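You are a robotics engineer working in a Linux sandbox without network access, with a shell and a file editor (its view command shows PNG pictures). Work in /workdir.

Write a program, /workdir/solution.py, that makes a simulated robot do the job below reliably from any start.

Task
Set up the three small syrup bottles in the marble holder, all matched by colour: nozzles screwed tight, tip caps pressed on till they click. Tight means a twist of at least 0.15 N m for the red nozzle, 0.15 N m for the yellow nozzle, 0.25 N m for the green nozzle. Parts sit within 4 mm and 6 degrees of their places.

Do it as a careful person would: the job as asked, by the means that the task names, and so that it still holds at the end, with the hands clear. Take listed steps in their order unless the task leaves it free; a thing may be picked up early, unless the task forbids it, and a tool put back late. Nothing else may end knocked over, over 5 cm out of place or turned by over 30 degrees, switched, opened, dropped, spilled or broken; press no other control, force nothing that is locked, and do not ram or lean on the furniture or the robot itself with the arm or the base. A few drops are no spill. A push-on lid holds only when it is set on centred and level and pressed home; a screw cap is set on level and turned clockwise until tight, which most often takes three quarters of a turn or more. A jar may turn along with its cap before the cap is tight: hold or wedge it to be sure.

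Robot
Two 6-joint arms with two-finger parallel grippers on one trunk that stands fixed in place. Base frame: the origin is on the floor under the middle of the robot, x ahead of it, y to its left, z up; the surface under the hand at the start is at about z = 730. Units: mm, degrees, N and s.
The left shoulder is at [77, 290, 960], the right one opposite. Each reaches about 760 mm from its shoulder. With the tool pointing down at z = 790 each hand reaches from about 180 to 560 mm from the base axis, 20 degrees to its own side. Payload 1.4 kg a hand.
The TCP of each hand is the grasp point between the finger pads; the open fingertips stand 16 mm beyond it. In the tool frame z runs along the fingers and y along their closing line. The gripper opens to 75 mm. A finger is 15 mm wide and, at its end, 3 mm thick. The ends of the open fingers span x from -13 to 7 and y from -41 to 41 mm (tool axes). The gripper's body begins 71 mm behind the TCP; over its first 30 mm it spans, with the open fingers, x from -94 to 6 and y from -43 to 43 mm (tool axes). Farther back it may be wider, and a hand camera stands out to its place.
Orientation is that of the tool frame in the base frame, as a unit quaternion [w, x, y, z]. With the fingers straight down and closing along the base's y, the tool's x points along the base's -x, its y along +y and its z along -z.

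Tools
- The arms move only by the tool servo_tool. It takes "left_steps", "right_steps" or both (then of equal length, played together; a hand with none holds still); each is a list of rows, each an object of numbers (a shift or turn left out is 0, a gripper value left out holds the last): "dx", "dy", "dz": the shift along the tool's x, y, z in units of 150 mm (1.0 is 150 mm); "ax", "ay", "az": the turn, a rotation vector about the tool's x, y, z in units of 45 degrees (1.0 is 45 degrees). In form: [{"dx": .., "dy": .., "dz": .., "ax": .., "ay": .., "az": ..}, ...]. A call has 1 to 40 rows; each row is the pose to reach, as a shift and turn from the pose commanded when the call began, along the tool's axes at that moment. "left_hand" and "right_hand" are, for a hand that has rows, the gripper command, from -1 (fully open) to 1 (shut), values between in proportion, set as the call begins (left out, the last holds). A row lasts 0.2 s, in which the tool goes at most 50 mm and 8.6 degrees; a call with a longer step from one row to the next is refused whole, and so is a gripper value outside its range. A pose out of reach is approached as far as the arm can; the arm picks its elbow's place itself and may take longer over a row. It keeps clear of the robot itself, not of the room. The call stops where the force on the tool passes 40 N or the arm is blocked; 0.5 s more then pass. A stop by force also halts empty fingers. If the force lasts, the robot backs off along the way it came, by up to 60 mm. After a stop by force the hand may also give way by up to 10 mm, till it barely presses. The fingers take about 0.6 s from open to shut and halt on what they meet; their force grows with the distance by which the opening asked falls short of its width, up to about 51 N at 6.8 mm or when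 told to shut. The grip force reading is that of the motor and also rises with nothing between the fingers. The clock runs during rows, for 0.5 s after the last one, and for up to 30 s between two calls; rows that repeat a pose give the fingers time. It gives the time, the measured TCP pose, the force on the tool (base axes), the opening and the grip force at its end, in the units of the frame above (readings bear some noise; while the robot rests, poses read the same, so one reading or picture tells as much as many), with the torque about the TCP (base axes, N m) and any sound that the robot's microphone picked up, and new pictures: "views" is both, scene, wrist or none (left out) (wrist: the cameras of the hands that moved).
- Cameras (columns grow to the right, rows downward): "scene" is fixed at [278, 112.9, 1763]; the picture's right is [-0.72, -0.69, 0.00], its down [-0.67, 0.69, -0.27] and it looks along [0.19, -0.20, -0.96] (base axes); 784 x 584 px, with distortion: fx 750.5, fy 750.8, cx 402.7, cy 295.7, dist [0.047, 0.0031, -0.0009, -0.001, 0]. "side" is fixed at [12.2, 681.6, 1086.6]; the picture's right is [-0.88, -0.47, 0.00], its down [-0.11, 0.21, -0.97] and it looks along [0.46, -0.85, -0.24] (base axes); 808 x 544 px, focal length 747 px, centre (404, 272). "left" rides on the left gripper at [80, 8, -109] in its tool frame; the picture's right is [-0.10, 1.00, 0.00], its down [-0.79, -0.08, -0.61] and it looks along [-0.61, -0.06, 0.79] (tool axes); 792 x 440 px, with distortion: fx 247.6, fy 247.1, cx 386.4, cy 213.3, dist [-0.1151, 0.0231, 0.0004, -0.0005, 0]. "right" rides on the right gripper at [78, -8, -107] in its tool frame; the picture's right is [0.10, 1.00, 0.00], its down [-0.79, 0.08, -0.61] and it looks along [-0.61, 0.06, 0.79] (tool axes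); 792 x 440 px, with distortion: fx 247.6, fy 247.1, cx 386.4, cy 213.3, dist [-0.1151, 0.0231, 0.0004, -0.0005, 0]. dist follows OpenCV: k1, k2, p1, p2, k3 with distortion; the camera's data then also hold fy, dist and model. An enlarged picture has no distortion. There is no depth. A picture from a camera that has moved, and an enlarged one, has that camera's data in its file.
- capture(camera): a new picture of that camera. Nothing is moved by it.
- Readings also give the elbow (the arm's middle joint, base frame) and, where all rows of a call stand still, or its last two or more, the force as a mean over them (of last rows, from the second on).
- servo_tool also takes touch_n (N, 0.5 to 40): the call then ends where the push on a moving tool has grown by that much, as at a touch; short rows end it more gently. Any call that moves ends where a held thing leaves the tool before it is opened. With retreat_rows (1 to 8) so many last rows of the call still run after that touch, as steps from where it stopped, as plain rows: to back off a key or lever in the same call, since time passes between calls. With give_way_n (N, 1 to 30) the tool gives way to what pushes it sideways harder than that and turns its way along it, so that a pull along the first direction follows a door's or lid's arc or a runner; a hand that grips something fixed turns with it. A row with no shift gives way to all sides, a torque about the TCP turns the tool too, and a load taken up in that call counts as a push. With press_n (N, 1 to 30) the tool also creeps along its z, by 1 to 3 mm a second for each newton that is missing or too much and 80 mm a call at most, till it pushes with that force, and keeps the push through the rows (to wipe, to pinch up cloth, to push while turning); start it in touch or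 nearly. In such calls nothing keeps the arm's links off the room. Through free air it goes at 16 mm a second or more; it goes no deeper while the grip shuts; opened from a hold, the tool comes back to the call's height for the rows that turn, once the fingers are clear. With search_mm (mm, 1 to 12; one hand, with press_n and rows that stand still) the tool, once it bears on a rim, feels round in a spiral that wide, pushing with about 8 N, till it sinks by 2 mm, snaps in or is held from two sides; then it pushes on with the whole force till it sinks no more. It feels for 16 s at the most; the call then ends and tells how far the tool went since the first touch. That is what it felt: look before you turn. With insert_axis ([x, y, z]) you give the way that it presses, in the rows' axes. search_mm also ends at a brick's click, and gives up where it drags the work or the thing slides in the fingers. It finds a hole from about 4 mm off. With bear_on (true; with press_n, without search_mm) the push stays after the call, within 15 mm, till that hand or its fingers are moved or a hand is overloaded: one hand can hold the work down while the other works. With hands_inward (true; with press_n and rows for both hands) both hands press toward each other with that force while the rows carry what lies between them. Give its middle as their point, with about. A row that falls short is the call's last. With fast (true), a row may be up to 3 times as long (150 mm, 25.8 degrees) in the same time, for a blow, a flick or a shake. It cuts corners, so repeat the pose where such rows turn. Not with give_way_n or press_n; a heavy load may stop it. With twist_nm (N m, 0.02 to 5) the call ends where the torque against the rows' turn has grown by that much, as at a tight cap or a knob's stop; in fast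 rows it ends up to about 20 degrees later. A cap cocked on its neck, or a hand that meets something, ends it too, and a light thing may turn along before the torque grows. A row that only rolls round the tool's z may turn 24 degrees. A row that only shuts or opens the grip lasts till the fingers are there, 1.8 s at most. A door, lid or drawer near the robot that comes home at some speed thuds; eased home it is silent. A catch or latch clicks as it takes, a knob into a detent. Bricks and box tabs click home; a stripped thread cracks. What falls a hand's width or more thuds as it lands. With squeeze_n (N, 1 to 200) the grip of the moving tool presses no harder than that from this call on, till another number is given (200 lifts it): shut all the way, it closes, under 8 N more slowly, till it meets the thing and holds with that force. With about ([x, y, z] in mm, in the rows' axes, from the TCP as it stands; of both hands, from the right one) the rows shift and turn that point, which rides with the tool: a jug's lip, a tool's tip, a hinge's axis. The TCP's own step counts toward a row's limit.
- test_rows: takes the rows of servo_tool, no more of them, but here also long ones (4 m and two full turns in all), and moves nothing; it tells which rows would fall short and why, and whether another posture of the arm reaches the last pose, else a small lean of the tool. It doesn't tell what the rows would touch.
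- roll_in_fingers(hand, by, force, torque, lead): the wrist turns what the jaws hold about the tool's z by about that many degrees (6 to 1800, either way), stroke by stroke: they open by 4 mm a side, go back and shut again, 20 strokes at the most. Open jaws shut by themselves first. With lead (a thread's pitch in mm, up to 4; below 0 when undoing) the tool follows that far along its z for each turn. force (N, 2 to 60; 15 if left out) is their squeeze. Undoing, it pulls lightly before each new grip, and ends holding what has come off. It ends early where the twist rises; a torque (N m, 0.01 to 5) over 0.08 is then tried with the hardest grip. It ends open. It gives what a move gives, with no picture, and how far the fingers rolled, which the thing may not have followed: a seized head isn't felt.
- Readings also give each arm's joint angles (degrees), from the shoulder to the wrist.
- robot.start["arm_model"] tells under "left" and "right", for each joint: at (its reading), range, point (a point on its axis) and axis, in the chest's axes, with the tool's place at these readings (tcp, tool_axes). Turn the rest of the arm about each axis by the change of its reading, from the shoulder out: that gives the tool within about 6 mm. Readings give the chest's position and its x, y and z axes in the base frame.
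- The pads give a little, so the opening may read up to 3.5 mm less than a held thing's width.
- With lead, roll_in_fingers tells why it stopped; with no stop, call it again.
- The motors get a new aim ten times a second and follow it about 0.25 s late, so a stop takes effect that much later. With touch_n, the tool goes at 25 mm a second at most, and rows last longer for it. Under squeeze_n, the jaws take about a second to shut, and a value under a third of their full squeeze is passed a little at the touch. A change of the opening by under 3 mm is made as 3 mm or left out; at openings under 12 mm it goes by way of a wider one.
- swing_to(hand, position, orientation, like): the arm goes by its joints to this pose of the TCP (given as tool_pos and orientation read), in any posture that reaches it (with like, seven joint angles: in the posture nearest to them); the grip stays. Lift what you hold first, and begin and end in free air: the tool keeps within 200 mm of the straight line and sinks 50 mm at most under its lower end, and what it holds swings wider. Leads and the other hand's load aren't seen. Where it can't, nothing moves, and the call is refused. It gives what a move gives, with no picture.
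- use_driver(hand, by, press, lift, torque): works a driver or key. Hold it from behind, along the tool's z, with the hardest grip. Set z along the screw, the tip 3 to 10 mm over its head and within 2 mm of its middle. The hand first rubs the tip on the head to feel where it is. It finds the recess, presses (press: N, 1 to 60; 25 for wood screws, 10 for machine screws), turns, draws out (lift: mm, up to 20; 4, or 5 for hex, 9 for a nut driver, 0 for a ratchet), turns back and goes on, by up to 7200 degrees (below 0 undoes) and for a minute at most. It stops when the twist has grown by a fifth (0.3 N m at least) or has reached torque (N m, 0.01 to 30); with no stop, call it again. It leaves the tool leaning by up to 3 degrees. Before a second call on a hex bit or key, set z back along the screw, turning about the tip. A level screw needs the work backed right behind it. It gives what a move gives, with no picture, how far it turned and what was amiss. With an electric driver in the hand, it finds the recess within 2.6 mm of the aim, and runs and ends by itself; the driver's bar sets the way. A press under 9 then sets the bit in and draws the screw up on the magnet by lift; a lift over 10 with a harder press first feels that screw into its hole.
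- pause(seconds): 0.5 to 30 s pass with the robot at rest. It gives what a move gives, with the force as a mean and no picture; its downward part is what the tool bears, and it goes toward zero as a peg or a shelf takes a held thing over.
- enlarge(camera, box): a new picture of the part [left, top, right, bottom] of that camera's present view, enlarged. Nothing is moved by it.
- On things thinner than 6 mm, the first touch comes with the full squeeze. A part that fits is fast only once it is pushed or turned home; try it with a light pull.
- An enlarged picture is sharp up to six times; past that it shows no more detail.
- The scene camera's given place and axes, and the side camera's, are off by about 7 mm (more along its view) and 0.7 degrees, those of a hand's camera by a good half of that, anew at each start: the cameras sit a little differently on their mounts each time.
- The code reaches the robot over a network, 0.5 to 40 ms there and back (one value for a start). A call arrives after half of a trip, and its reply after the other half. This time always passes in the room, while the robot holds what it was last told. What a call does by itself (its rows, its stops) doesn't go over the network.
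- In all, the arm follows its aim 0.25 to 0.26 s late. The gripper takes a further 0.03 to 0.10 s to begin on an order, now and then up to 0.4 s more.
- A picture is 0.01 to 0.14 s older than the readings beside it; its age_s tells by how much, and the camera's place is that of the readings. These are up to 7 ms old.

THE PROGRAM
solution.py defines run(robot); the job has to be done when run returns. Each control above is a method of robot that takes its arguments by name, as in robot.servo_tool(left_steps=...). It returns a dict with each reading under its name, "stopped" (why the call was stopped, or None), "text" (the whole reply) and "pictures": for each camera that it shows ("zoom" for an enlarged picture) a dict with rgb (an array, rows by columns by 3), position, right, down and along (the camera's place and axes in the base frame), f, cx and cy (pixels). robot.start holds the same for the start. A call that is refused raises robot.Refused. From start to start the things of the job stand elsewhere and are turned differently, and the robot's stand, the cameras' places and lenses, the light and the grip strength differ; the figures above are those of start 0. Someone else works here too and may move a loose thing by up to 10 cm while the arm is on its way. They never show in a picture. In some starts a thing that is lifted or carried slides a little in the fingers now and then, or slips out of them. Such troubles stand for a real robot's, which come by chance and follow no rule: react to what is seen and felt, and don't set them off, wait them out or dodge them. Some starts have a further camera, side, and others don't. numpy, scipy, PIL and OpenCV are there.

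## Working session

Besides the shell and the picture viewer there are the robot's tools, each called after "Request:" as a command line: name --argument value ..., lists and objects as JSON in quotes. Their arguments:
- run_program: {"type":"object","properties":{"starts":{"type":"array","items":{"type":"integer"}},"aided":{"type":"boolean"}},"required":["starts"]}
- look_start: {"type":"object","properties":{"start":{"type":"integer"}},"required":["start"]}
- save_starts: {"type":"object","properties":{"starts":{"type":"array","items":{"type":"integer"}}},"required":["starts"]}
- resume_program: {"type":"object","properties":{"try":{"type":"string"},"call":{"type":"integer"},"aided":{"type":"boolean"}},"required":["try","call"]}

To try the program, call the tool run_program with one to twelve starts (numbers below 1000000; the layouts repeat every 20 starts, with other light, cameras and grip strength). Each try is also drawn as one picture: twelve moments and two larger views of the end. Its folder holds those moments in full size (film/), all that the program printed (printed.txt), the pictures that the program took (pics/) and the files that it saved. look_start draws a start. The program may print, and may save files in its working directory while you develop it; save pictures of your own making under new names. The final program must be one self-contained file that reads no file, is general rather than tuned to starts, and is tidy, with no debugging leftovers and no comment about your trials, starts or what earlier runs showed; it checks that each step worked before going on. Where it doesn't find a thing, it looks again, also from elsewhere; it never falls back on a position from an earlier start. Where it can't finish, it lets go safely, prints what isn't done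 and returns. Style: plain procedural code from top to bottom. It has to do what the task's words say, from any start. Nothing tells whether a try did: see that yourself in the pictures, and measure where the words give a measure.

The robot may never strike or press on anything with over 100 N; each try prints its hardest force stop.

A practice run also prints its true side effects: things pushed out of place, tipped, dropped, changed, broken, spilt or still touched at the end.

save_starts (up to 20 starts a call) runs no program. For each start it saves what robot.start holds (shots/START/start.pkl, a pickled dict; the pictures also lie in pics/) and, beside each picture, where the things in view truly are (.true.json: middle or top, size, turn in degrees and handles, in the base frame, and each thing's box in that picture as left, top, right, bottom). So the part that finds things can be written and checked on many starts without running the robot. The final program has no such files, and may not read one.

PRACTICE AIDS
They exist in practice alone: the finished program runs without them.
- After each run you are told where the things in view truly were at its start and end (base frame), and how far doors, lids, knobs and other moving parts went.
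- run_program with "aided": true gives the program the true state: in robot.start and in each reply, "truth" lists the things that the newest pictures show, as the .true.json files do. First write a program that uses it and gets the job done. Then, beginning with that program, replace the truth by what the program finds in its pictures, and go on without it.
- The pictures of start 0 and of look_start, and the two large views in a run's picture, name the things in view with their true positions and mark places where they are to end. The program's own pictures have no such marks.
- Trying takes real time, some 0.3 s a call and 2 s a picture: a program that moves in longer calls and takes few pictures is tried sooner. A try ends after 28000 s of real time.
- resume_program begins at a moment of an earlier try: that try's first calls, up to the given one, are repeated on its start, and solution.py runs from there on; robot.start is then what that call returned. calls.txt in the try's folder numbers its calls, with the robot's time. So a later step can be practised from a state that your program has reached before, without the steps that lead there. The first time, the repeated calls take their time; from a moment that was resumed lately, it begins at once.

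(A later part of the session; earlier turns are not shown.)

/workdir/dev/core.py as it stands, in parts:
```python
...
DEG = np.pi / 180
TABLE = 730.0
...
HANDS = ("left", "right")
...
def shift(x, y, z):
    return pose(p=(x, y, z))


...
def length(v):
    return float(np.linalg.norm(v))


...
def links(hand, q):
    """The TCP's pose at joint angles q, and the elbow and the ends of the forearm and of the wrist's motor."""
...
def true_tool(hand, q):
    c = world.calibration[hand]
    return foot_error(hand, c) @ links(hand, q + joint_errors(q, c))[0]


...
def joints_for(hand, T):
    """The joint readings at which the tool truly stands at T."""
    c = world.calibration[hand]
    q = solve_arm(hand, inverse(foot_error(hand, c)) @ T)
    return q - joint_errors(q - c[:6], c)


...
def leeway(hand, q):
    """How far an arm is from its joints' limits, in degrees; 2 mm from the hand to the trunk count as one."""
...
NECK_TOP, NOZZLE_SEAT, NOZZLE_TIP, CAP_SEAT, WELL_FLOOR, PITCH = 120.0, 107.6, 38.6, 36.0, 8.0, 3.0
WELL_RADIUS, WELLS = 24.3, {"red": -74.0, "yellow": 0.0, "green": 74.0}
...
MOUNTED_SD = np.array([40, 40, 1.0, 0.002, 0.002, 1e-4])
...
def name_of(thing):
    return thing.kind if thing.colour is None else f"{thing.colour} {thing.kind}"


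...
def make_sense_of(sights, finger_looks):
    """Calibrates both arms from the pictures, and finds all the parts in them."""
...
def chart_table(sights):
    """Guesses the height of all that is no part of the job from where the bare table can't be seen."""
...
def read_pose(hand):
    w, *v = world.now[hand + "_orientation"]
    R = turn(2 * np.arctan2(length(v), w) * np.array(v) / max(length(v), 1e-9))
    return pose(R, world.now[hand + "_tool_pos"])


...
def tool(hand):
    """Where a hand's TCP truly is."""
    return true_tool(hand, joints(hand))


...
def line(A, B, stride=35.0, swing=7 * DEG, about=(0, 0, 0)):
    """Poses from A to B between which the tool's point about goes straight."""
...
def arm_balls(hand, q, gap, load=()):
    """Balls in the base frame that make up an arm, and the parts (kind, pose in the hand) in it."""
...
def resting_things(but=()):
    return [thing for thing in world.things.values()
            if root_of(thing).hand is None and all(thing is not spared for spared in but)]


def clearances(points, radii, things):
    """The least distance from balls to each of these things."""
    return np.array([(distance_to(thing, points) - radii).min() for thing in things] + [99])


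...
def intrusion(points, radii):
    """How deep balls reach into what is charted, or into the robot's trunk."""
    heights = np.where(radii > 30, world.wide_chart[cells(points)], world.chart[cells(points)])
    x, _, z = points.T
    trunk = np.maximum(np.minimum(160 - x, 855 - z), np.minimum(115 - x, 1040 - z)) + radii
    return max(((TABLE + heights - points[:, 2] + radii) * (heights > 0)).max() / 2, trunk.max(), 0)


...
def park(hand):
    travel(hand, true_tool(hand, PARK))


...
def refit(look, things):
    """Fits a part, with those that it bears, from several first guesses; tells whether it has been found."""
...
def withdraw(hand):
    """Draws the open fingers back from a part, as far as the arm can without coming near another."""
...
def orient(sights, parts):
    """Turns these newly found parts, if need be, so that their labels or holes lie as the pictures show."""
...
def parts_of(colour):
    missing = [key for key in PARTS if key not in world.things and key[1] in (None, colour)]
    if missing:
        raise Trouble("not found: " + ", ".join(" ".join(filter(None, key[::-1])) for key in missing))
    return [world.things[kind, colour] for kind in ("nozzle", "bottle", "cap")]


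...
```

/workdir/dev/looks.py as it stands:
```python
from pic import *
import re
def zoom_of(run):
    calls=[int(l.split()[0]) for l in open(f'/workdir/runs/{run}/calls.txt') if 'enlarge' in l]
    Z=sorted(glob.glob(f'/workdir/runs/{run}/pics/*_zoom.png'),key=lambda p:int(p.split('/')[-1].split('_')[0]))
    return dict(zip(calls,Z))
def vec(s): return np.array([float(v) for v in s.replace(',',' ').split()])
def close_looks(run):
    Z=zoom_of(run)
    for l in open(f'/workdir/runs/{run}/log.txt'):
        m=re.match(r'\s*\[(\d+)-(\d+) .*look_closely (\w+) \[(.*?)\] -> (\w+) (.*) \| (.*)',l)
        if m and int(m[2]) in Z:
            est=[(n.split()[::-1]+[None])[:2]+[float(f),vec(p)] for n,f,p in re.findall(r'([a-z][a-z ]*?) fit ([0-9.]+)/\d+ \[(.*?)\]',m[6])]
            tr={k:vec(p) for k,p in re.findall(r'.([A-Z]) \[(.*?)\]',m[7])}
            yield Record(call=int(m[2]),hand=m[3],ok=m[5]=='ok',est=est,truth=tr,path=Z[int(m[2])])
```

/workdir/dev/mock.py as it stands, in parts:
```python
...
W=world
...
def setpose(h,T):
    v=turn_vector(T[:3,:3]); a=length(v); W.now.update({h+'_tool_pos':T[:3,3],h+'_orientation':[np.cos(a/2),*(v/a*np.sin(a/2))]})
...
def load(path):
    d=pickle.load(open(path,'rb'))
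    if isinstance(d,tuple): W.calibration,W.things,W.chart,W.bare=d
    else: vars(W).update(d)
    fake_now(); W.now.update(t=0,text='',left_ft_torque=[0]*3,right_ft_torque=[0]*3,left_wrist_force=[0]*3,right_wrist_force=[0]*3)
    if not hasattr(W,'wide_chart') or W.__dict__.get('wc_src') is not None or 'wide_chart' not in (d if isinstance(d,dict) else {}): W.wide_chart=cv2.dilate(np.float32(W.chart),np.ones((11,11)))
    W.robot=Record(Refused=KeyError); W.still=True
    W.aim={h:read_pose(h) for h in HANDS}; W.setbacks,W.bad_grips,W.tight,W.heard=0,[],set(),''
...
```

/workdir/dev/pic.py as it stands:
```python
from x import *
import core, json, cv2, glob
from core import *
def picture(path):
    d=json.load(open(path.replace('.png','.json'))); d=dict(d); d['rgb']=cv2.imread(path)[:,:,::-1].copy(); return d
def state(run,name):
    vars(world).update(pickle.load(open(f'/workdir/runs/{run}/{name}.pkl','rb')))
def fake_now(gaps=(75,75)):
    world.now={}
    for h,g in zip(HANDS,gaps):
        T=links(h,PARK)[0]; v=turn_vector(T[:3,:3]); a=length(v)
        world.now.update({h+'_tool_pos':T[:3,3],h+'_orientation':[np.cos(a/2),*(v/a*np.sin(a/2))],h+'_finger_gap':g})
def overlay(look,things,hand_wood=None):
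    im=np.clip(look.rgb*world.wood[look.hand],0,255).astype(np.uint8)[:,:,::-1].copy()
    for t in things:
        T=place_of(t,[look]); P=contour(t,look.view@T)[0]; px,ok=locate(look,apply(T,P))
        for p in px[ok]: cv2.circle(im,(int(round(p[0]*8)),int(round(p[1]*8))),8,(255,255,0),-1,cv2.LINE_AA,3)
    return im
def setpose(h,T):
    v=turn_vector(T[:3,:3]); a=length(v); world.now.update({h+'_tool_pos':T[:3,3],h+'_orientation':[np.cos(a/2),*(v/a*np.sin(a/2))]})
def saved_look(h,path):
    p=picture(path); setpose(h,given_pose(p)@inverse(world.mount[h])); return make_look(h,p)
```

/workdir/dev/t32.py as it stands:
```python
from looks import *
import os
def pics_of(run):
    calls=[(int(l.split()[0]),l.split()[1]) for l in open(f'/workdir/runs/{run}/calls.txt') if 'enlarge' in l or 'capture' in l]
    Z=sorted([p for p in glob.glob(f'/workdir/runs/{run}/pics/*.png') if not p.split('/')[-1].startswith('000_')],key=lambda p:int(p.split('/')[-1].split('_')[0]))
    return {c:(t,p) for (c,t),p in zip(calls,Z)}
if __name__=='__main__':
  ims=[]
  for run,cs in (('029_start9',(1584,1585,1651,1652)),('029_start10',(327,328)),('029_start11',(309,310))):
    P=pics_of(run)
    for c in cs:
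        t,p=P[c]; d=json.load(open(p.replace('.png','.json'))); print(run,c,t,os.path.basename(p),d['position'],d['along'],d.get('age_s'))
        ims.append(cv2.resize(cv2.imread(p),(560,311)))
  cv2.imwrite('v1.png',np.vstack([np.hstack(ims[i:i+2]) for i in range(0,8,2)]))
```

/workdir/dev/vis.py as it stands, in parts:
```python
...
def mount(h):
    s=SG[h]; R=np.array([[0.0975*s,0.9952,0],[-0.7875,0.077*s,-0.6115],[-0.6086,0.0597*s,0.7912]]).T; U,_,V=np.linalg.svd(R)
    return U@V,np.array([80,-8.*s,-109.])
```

View /workdir/runs/036_start130/film.png

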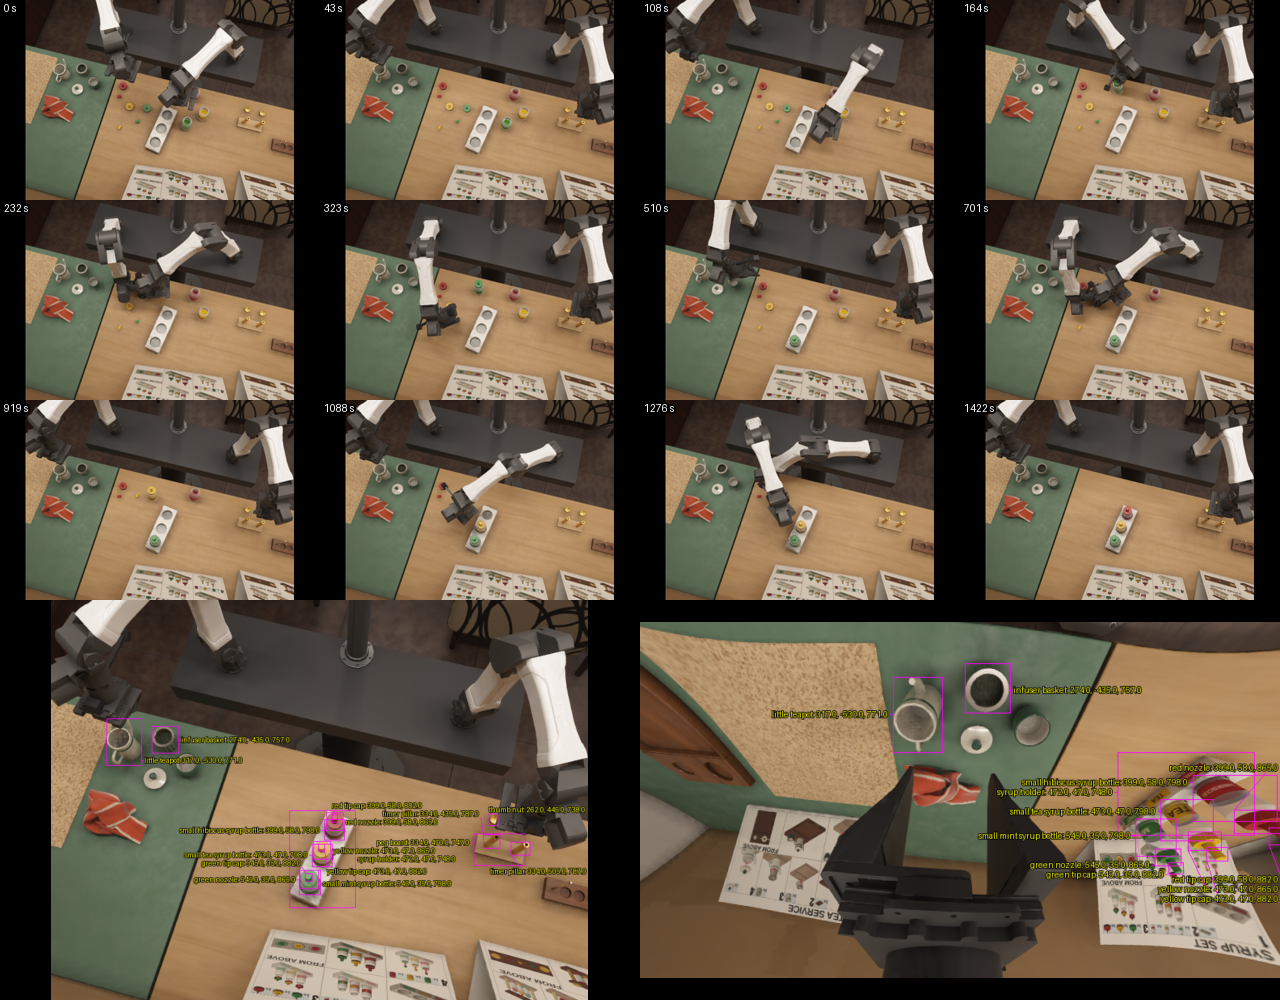

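Request:
run_program --starts '[126,128]'

```text
start 126: the program ran to its end; ended at 1425 s after 948 calls; force stops 0; side effects: none; picture: runs/037_start126/film.png
truly, at the start (base frame, mm): syrup holder middle [508.0, 10.0, 748.0], turned -10.0 degrees; small hibiscus syrup bottle middle [348.0, 212.0, 790.0], turned 154.0 degrees; small tea syrup bottle middle [456.0, 365.0, 790.0], turned -108.0 degrees; small mint syrup bottle middle [480.0, 233.0, 790.0], turned -93.0 degrees; red nozzle middle [505.0, -231.0, 749.0], turned 93.0 degrees; red tip cap middle [398.0, -135.0, 737.0], turned -170.0 degrees; yellow nozzle middle [324.0, -137.0, 749.0], turned -170.0 degrees; yellow tip cap middle [461.0, -145.0, 737.0], turned 2.0 degrees; green nozzle middle [316.0, 13.0, 749.0], turned 151.0 degrees; green tip cap middle [591.0, -127.0, 737.0], turned 169.0 degrees; little teapot middle [367.0, -580.0, 771.0], turned 0.0 degrees; infuser basket middle [324.0, -485.0, 757.0], turned -90.0 degrees; little teapot lid middle [427.0, -485.0, 746.0], turned -90.0 degrees; little cup middle [377.0, -405.0, 755.0], turned -90.0 degrees; napkin middle [552.0, -554.0, 752.0], its own corners [[603.0, -463.0, 735.0], [550.0, -521.0, 731.0], [509.0, -632.0, 731.0], [585.0, -545.0, 760.0]], 17% lying open; timer pillar middle [384.0, 385.0, 787.0], turned -90.0 degrees
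truly, at the end (base frame, mm): syrup holder middle [508.0, 10.0, 748.0], turned -10.0 degrees; small hibiscus syrup bottle middle [436.0, 23.0, 798.0], turned 128.0 degrees; small tea syrup bottle middle [508.0, 11.0, 798.0], turned 166.0 degrees; small mint syrup bottle middle [582.0, -3.0, 798.0], turned 155.0 degrees; red nozzle middle [436.0, 23.0, 865.0], turned 56.0 degrees; red tip cap middle [436.0, 23.0, 882.0], turned -5.0 degrees; yellow nozzle middle [508.0, 11.0, 865.0], turned 84.0 degrees; yellow tip cap middle [508.0, 11.0, 882.0], turned 82.0 degrees; green nozzle middle [582.0, -3.0, 865.0], turned 16.0 degrees; green tip cap middle [582.0, -3.0, 882.0], turned -105.0 degrees; timer pillar middle [384.0, 455.0, 787.0], turned -90.0 degrees; timer pillar middle [384.0, 385.0, 787.0], turned -90.0 degrees; infuser basket middle [324.0, -485.0, 757.0], turned -90.0 degrees; thumb nut middle [312.0, 470.0, 738.0], turned -90.0 degrees; thumb nut middle [312.0, 395.0, 738.0], turned -90.0 degrees; little cup middle [377.0, -405.0, 755.0], turned -90.0 degrees
Setback: no free way for the right hand
Done: all three bottles are set up in the holder.

start 128: the program ran to its end; ended at 1936 s after 1161 calls; force stops 0; side effects: timer pegs tipped; timer pillar tipped; timer pillar tipped; timer pillar was pushed out of place; timer pegs was pushed out of place; syrup yellow nozzle is still touched; picture: runs/037_start128/film.png
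truly, at the start (base frame, mm): syrup holder middle [480.0, -36.0, 748.0], turned 179.0 degrees; small hibiscus syrup bottle middle [341.0, 130.0, 790.0], turned -57.0 degrees; small tea syrup bottle middle [542.0, 140.0, 790.0], turned 5.0 degrees; small mint syrup bottle middle [439.0, 115.0, 790.0], turned 54.0 degrees; red nozzle middle [317.0, -233.0, 749.0], turned -137.0 degrees; red tip cap middle [402.0, -319.0, 737.0], turned -21.0 degrees; yellow nozzle middle [349.0, -128.0, 749.0], turned 130.0 degrees; yellow tip cap middle [514.0, -322.0, 737.0], turned 175.0 degrees; green nozzle middle [487.0, -200.0, 749.0], turned -158.0 degrees; green tip cap middle [616.0, -105.0, 737.0], turned -24.0 degrees; timer pillar middle [384.0, 355.0, 787.0], turned -90.0 degrees; thumb nut middle [312.0, 370.0, 738.0], turned -90.0 degrees; timer pillar middle [384.0, 285.0, 787.0], turned -90.0 degrees; thumb nut middle [312.0, 295.0, 738.0], turned -90.0 degrees; peg board middle [384.0, 320.0, 747.0], turned -90.0 degrees; timer base middle [452.0, 520.0, 793.0], turned -90.0 degrees
truly, at the end (base frame, mm): syrup holder middle [480.0, -36.0, 748.0], turned 179.0 degrees; small hibiscus syrup bottle middle [554.0, -37.0, 798.0], turned -99.0 degrees; small tea syrup bottle middle [209.0, 61.0, 774.0], turned -73.0 degrees; small mint syrup bottle middle [406.0, -35.0, 798.0], turned 1.0 degrees; red nozzle middle [554.0, -37.0, 865.0], turned 168.0 degrees; red tip cap middle [554.0, -37.0, 882.0], turned -97.0 degrees; yellow nozzle middle [175.0, 61.0, 832.0], turned 42.0 degrees; yellow tip cap middle [523.0, -330.0, 737.0], turned 5.0 degrees; green nozzle middle [406.0, -35.0, 865.0], turned 88.0 degrees; green tip cap middle [406.0, -35.0, 882.0],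 turned -140.0 degrees; peg board middle [407.0, 356.0, 779.0], turned 68.0 degrees; thumb nut middle [312.0, 370.0, 738.0], turned -90.0 degrees; little cup middle [377.0, -505.0, 755.0], turned -90.0 degrees; timer pillar middle [388.0, 308.0, 785.0], turned 51.0 degrees; infuser basket middle [324.0, -585.0, 757.0], turned -90.0 degrees; thumb nut middle [312.0, 295.0, 738.0], turned -90.0 degrees
Setback: the left hand doesn't get round the yellow bottle
Setback: no free way for the left hand
Setback: the yellow nozzle isn't seen where it should be
Setback: the yellow nozzle isn't seen where it should be
Setback: the yellow nozzle isn't seen where it should be
Setback: the yellow nozzle isn't seen where it should be
Not done: the yellow tip cap is not clicked on; the yellow bottle is not in its well
```

View /workdir/runs/037_start128/film.png

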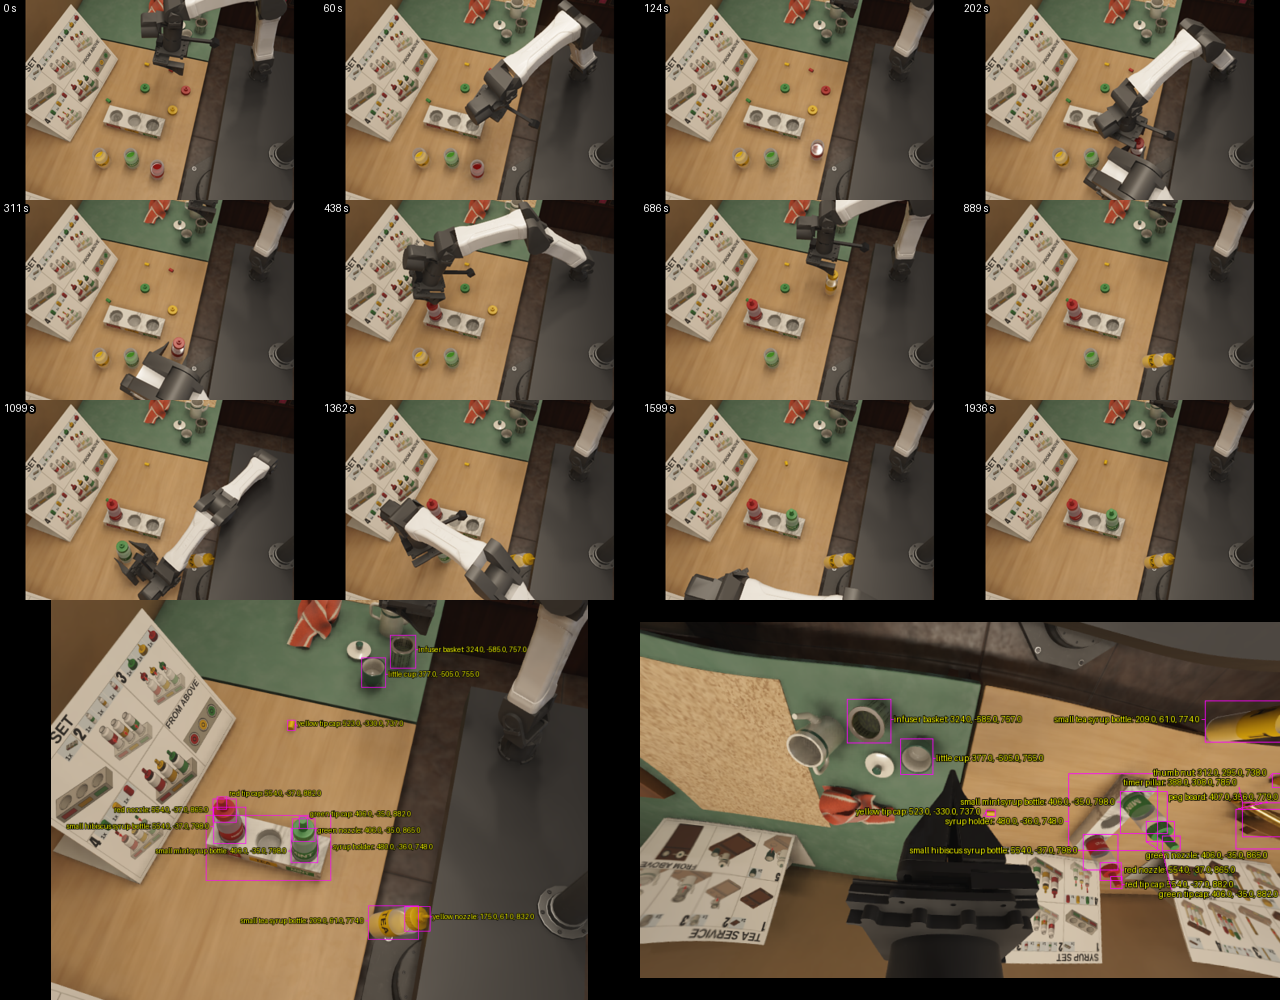

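```bash
cd /workdir; cmp solution.py dev/tidy_036.py && echo same; ls runs/037_start128/film; python - <<'E'
# the calls in short: runs of captures mark the surveys
rows=[l.split() for l in open('/workdir/runs/037_start128/calls.txt')]
out=[];last=None
for r in rows:
    if r[0].isdigit() and r[3] in('capture','enlarge'): out.append('%s:%s%s'%(r[0],r[3][0],int(float(r[1]))))
print(' '.join(out))
E
```

```text
same
00_0s.png
01_60s.png
02_124s.png
03_202s.png
04_311s.png
05_438s.png
06_686s.png
07_889s.png
08_1099s.png
09_1362s.png
10_1599s.png
11_1936s.png
5:c8 7:c14 9:c21 11:e23 14:c26 16:c31 20:c41 22:c47 24:c54 26:e56 29:c59 31:c64 37:c100 38:e100 59:c131 60:e131 70:c150 71:e150 93:c189 94:e189 103:e202 106:e204 114:e214 122:e225 128:e232 134:e240 142:e249 150:e259 157:e268 163:e275 175:e289 196:c335 197:e335 208:c354 209:e355 210:e355 239:c392 240:e392 250:c406 251:e406 269:e423 275:c449 276:e449 293:c468 295:c474 297:c481 299:e483 303:c488 305:c493 309:c502 311:c508 313:c515 315:e517 320:c523 322:c528 328:c558 329:e559 352:c603 353:e603 363:c620 364:e620 376:c629 377:e630 389:c639 390:e639 402:c649 403:e649 421:c686 422:e686 440:c723 444:c733 445:e733 457:e749 461:e752 469:e764 477:e774 486:e786 494:e797 501:e805 509:e816 518:e829 550:c893 552:c899 554:c907 556:e909 560:c913 562:c919 566:c928 568:c933 570:c941 572:e942 577:c948 579:c954 585:c972 586:e972 605:c1008 606:e1009 617:c1027 618:e1027 638:c1059 639:e1059 659:c1097 660:e1097 671:e1114 674:e1115 682:e1127 691:e1139 701:e1152 709:e1164 718:e1177 725:e1187 732:e1197 741:e1209 769:c1258 770:e1258 788:c1291 789:e1291 799:c1313 800:e1313 801:e1313 843:c1363 844:e1363 857:c1381 858:e1381 874:e1396 881:c1415 882:e1415 891:c1431 892:e1431 893:e1431 915:c1467 917:c1472 919:c1480 921:e1481 925:c1486 927:c1491 931:c1501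 933:c1506 935:c1513 937:e1515 942:c1520 944:c1525 950:c1546 951:e1546 962:c1563 963:e1563 964:e1563 986:c1599 988:c1604 990:c1612 992:e1614 997:c1619 999:c1624 1003:c1633 1005:c1639 1007:c1647 1009:e1648 1014:c1654 1016:c1659 1021:c1678 1022:e1678 1033:c1696 1034:e1696 1035:e1696 1057:c1732 1059:c1738 1061:c1746 1063:e1747 1068:c1752 1070:c1757 1074:c1766 1076:c1771 1078:c1778 1080:e1780 1085:c1786 1087:c1791 1092:c1810 1093:e1810 1104:c1829 1105:e1829 1106:e1829 1127:c1865 1129:c1870 1131:c1877 1133:e1879 1138:c1885 1140:c1890 1144:c1899 1146:c1904 1148:c1912 1150:e1913 1154:c1918 1156:c1924
```

```bash
cd /workdir/dev; sed -n '438,457p;516,551p' ../runs/037_start128/calls.txt | tr '\n' ';'; echo; cat > t75.py <<'E'
from t32 import *
P=pics_of('037_start128'); ims=[]
for c in (440,444,445,518,550,552):
    p=P[c][1]; d=json.load(open(p.replace('.png','.json'))); print(c,P[c][0],os.path.basename(p),d['position'],d['along']); ims.append(cv2.resize(cv2.imread(p),(660,367)))
cv2.imwrite('v1.png',np.vstack([np.hstack(ims[i:i+2]) for i in (0,2,4)]))
E
timeout 60 python t75.py
```

```text
438 720.5 s servo_tool;439 723.2 s servo_tool;440 723.2 s capture;441 724.0 s test_rows;442 725.4 s test_rows;443 733.8 s servo_tool;444 733.8 s capture;445 733.9 s enlarge;446 735.3 s servo_tool;447 736.2 s servo_tool;448 737.0 s servo_tool;449 737.7 s servo_tool;450 739.3 s servo_tool;451 740.0 s servo_tool;452 740.8 s servo_tool;453 740.9 s test_rows;454 747.9 s servo_tool;455 748.9 s pause;456 749.9 s pause;457 749.9 s enlarge;516 827.5 s servo_tool;517 829.2 s servo_tool;518 829.2 s enlarge;519 831.0 s servo_tool;520 831.9 s servo_tool;521 833.2 s servo_tool;522 834.1 s servo_tool;523 835.1 s servo_tool;524 836.0 s servo_tool;525 836.9 s servo_tool;526 837.9 s servo_tool;527 838.8 s servo_tool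;528 839.7 s servo_tool;529 840.7 s servo_tool;530 841.6 s servo_tool;531 842.4 s servo_tool;532 843.3 s servo_tool;533 844.5 s servo_tool;534 844.6 s test_rows;535 853.2 s servo_tool;536 854.6 s servo_tool;537 855.5 s servo_tool;538 865.6 s servo_tool;539 866.3 s servo_tool;540 867.2 s servo_tool;541 867.3 s test_rows;542 869.0 s servo_tool;543 879.3 s servo_tool;544 887.8 s servo_tool;545 888.6 s servo_tool;546 889.3 s servo_tool;547 890.0 s servo_tool;548 891.1 s servo_tool;549 893.7 s servo_tool;550 893.7 s capture;551 899.3 s servo_tool;
440 723.2 485_left.png [295.0, 148.9, 941.4] [-0.0347, -0.5416, -0.8399]
444 733.8 489_left.png [301.7, 166.7, 948.5] [0.0041, -0.5401, -0.8416]
445 733.9 490_zoom.png [301.7, 166.7, 948.5] [0.0041, -0.54, -0.8416]
518 829.2 565_zoom.png [193.6, 69.6, 968.9] [0.5904, -0.0829, -0.8028]
550 893.7 599_left.png [336.1, 401.5, 1019.6] [0.7042, -0.5164, -0.4873]
552 899.3 601_left.png [397.0, 127.6, 1090.1] [-0.0411, -0.0394, -0.9984]
```

View /workdir/dev/v1.png

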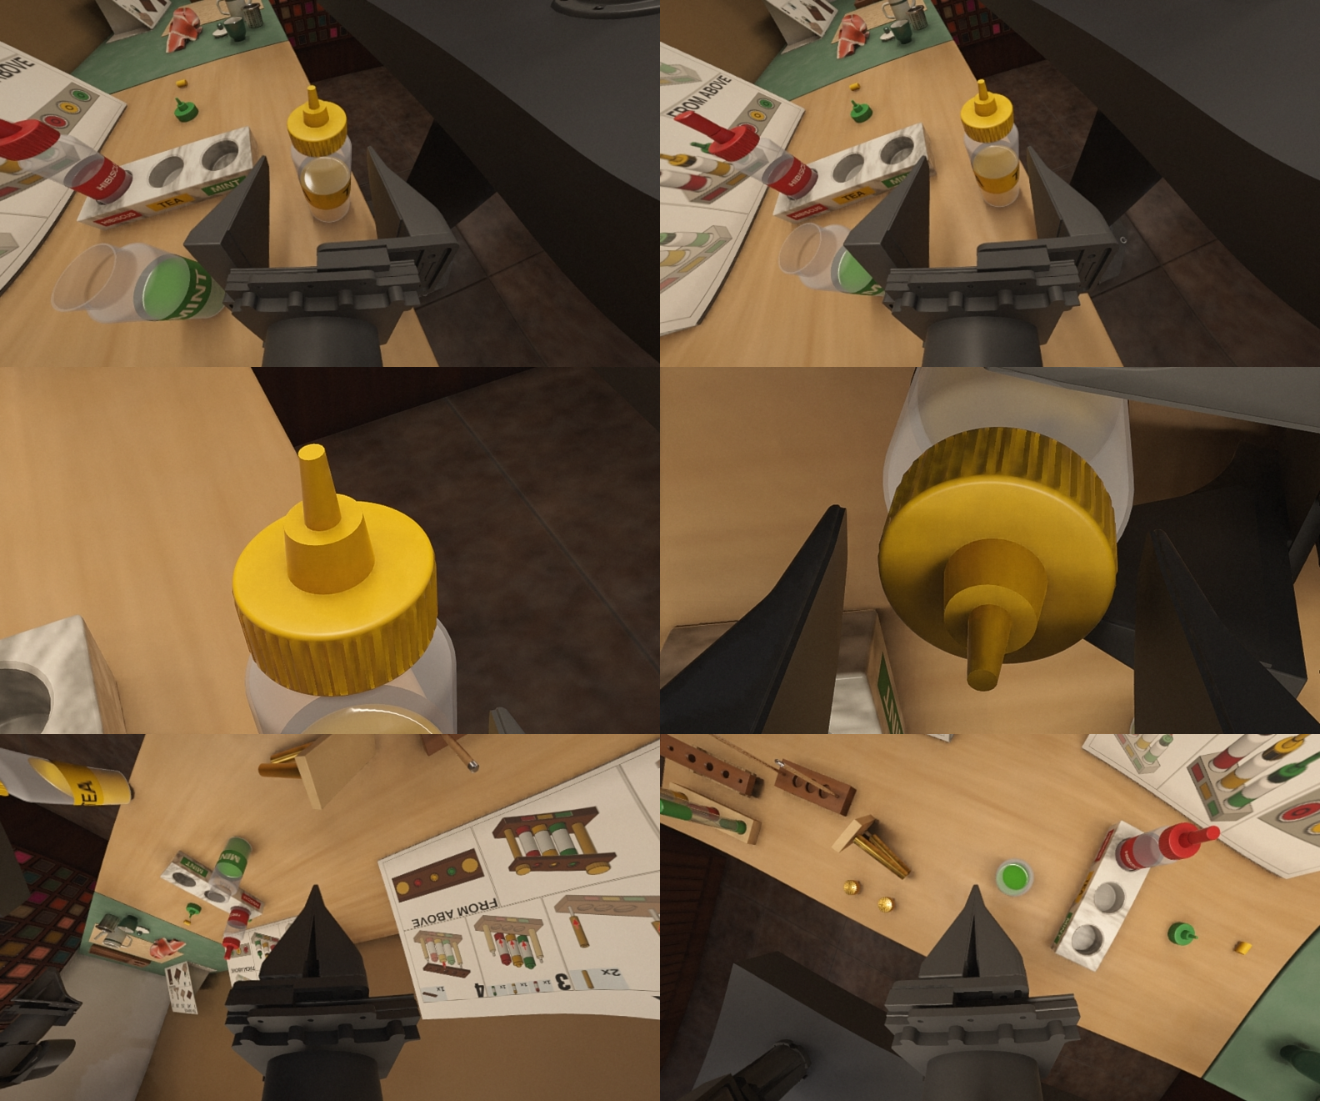

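```bash
cd /workdir/dev; cat > t76.py <<'E'
from t32 import *
run='037_start128'; P=pics_of(run); W=world; D=f'/workdir/runs/{run}/pics/'
fake_now(); W.things={}; W.calibration={h:np.zeros(18) for h in HANDS}; W.wood={}; W.setbacks=1
state_mount=pickle.load(open('../runs/035_start116/c1.pkl','rb'))['mount']
W.mount={}
for h in HANDS:
    W.mount[h]=state_mount[h]
    print(h,np.round(state_mount[h][:3,3],1),np.round(pickle.load(open('../runs/035_start117/c1.pkl','rb'))['mount'][h][:3,3],1))
sights,fl=[],[]
for c in (5,7,9,11,14,16,20,22,24,26,29,31):
    h='left' if c<20 else 'right'; z='zoom' in P[c][1]; W.now[h+'_finger_gap']=75 if z else 0
    (fl if z else sights).append(saved_look(h,P[c][1]))
fake_now(); make_sense_of(sights,fl); orient(sights,W.things.values()); chart_table(sights)
for k,t in W.things.items(): print(k,t.at[:3,3].round(),'%.2f'%t.fit)
H=W.things['holder',None]
for col in('red','yellow'):
    n,b,c=parts_of(col); b.bearer,b.at=n,shift(0,0,-NOZZLE_SEAT)
    if col=='red': c.bearer,c.at=n,shift(0,0,CAP_SEAT); n.bearer,n.at=H,shift(WELLS[col],0,WELL_FLOOR+NOZZLE_SEAT)
W.now['left_finger_gap']=75; look=saved_look('left',P[444][1]); T=tool('left')@shift(0,0,40)
n=W.things['nozzle','yellow']; n.at=shift(*T[:2,3],TABLE+NOZZLE_SEAT); n.sd=MOUNTED_SD
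print(refit(saved_look('left',P[445][1]),[n]),n.at[:3,3],n.fit,T[:3,3]); n.at[2,3]=TABLE+NOZZLE_SEAT
W.hold=shift(*n.at[:2,3]-T[:2,3],0)@T; W.came=tool('left')
pickle.dump({k:v for k,v in vars(W).items() if k not in('robot','now')},open('w128.pkl','wb'))
E
timeout 120 python t76.py; cat > t77.py <<'E'
from mock import *
load('w128.pkl'); W.step='x'; W.colour=None; h='left'
setpose(h,links(h,joints_for(h,shift(0,0,-2.5)@W.hold))[0]); W.aim[h]=read_pose(h)
def show(T):
    q=joints_for(h,T); p,r=arm_balls(h,q,75); c=clearances(p,r,resting_things()); k=np.argmin(c[:-1])
    print(true_tool(h,q)[:3,3].round(),(q/DEG).round(),'lee %.0f intr %.0f'%(leeway(h,q),intrusion(p,r)),name_of(resting_things()[k]),'%.0f'%c[k])
for back in (0,10,20,30,40,50): show(tool(h)@shift(0,0,-back))
print('came'); show(W.came)
a=tool(h); withdraw(h); print('withdrew',length((tool(h)-a)[:3,3]))
print('up'); 
for T in line(tool(h),shift(0,0,TABLE+220-tool(h)[2,3])@tool(h)): show(T)
b=read_pose(h)
try: park(h); print('parked')
except Trouble as e: print(e)
E
timeout 120 python t77.py
```

```text
left [  80.1    8.4 -109.6] [  80.3    8.4 -109.4]
right [  80.8   -8.  -109.6] [  80.7   -8.4 -109.5]
('holder', None) [468. -38. 730.] 0.90
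('nozzle', 'red') [ 306. -235.  730.] 0.91
('nozzle', 'yellow') [ 338. -130.  730.] 0.86
('nozzle', 'green') [ 475. -202.  730.] 0.96
('bottle', 'red') [329. 128. 730.] 0.73
('bottle', 'yellow') [530. 138. 730.] 0.73
('bottle', 'green') [427. 112. 730.] 0.75
('cap', 'red') [ 391. -321.  736.] 0.94
('cap', 'yellow') [ 503. -324.  736.] 0.89
('cap', 'green') [ 604. -107.  735.] 0.85
True [279.48  56.63 838.2 ] 0.8490990990990991 [291.3   56.3  822.65]
[279.  57. 820.] [ 17.  42. 137. -11.  21.  96.] lee 4 intr -0 yellow bottle 13
[282.  66. 824.] [ 15.  41. 135.  -3.  21.  90.] lee 4 intr -0 yellow bottle 14
[284.  75. 827.] [ 13.  41. 134.   5.  21.  84.] lee 4 intr 21 yellow bottle 14
[287.  84. 830.] [ 11.  41. 132.  12.  21.  78.] lee 5 intr 24 yellow bottle 15
[289.  93. 834.] [  9.  41. 130.  20.  21.  72.] lee 5 intr 26 yellow bottle 20
[291. 102. 837.] [  7.  42. 128.  26.  22.  67.] lee 6 intr 27 yellow bottle 26
came
[301.  93. 836.] [  9.  42. 127.  23.  21.  71.] lee 5 intr 25 yellow bottle 13
withdrew 9.999535684518637
up
[282.  66. 855.] [ 15.  34. 136.   4.  21.  90.] lee 4 intr -0 yellow bottle 16
[282.  66. 887.] [ 15.  26. 136.  12.  21.  90.] lee 4 intr -0 yellow nozzle 25
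[282.  66. 918.] [ 15.  20. 135.  20.  21.  90.] lee 4 intr -0 green bottle 42
[282.  66. 950.] [ 15.  14. 133.  28.  21.  90.] lee 4 intr -0 green bottle 56
parked
```

```bash
cd /workdir && cmp solution.py dev/tidy_036.py && echo identical && python3 -c "import ast;ast.parse(open('solution.py').read());print('parses')" && wc -l solution.py && grep -nE "open\(|np\.load|pickle|imwrite|imread|truth" solution.py | head
```

```text
identical
parses
2126 solution.py
```

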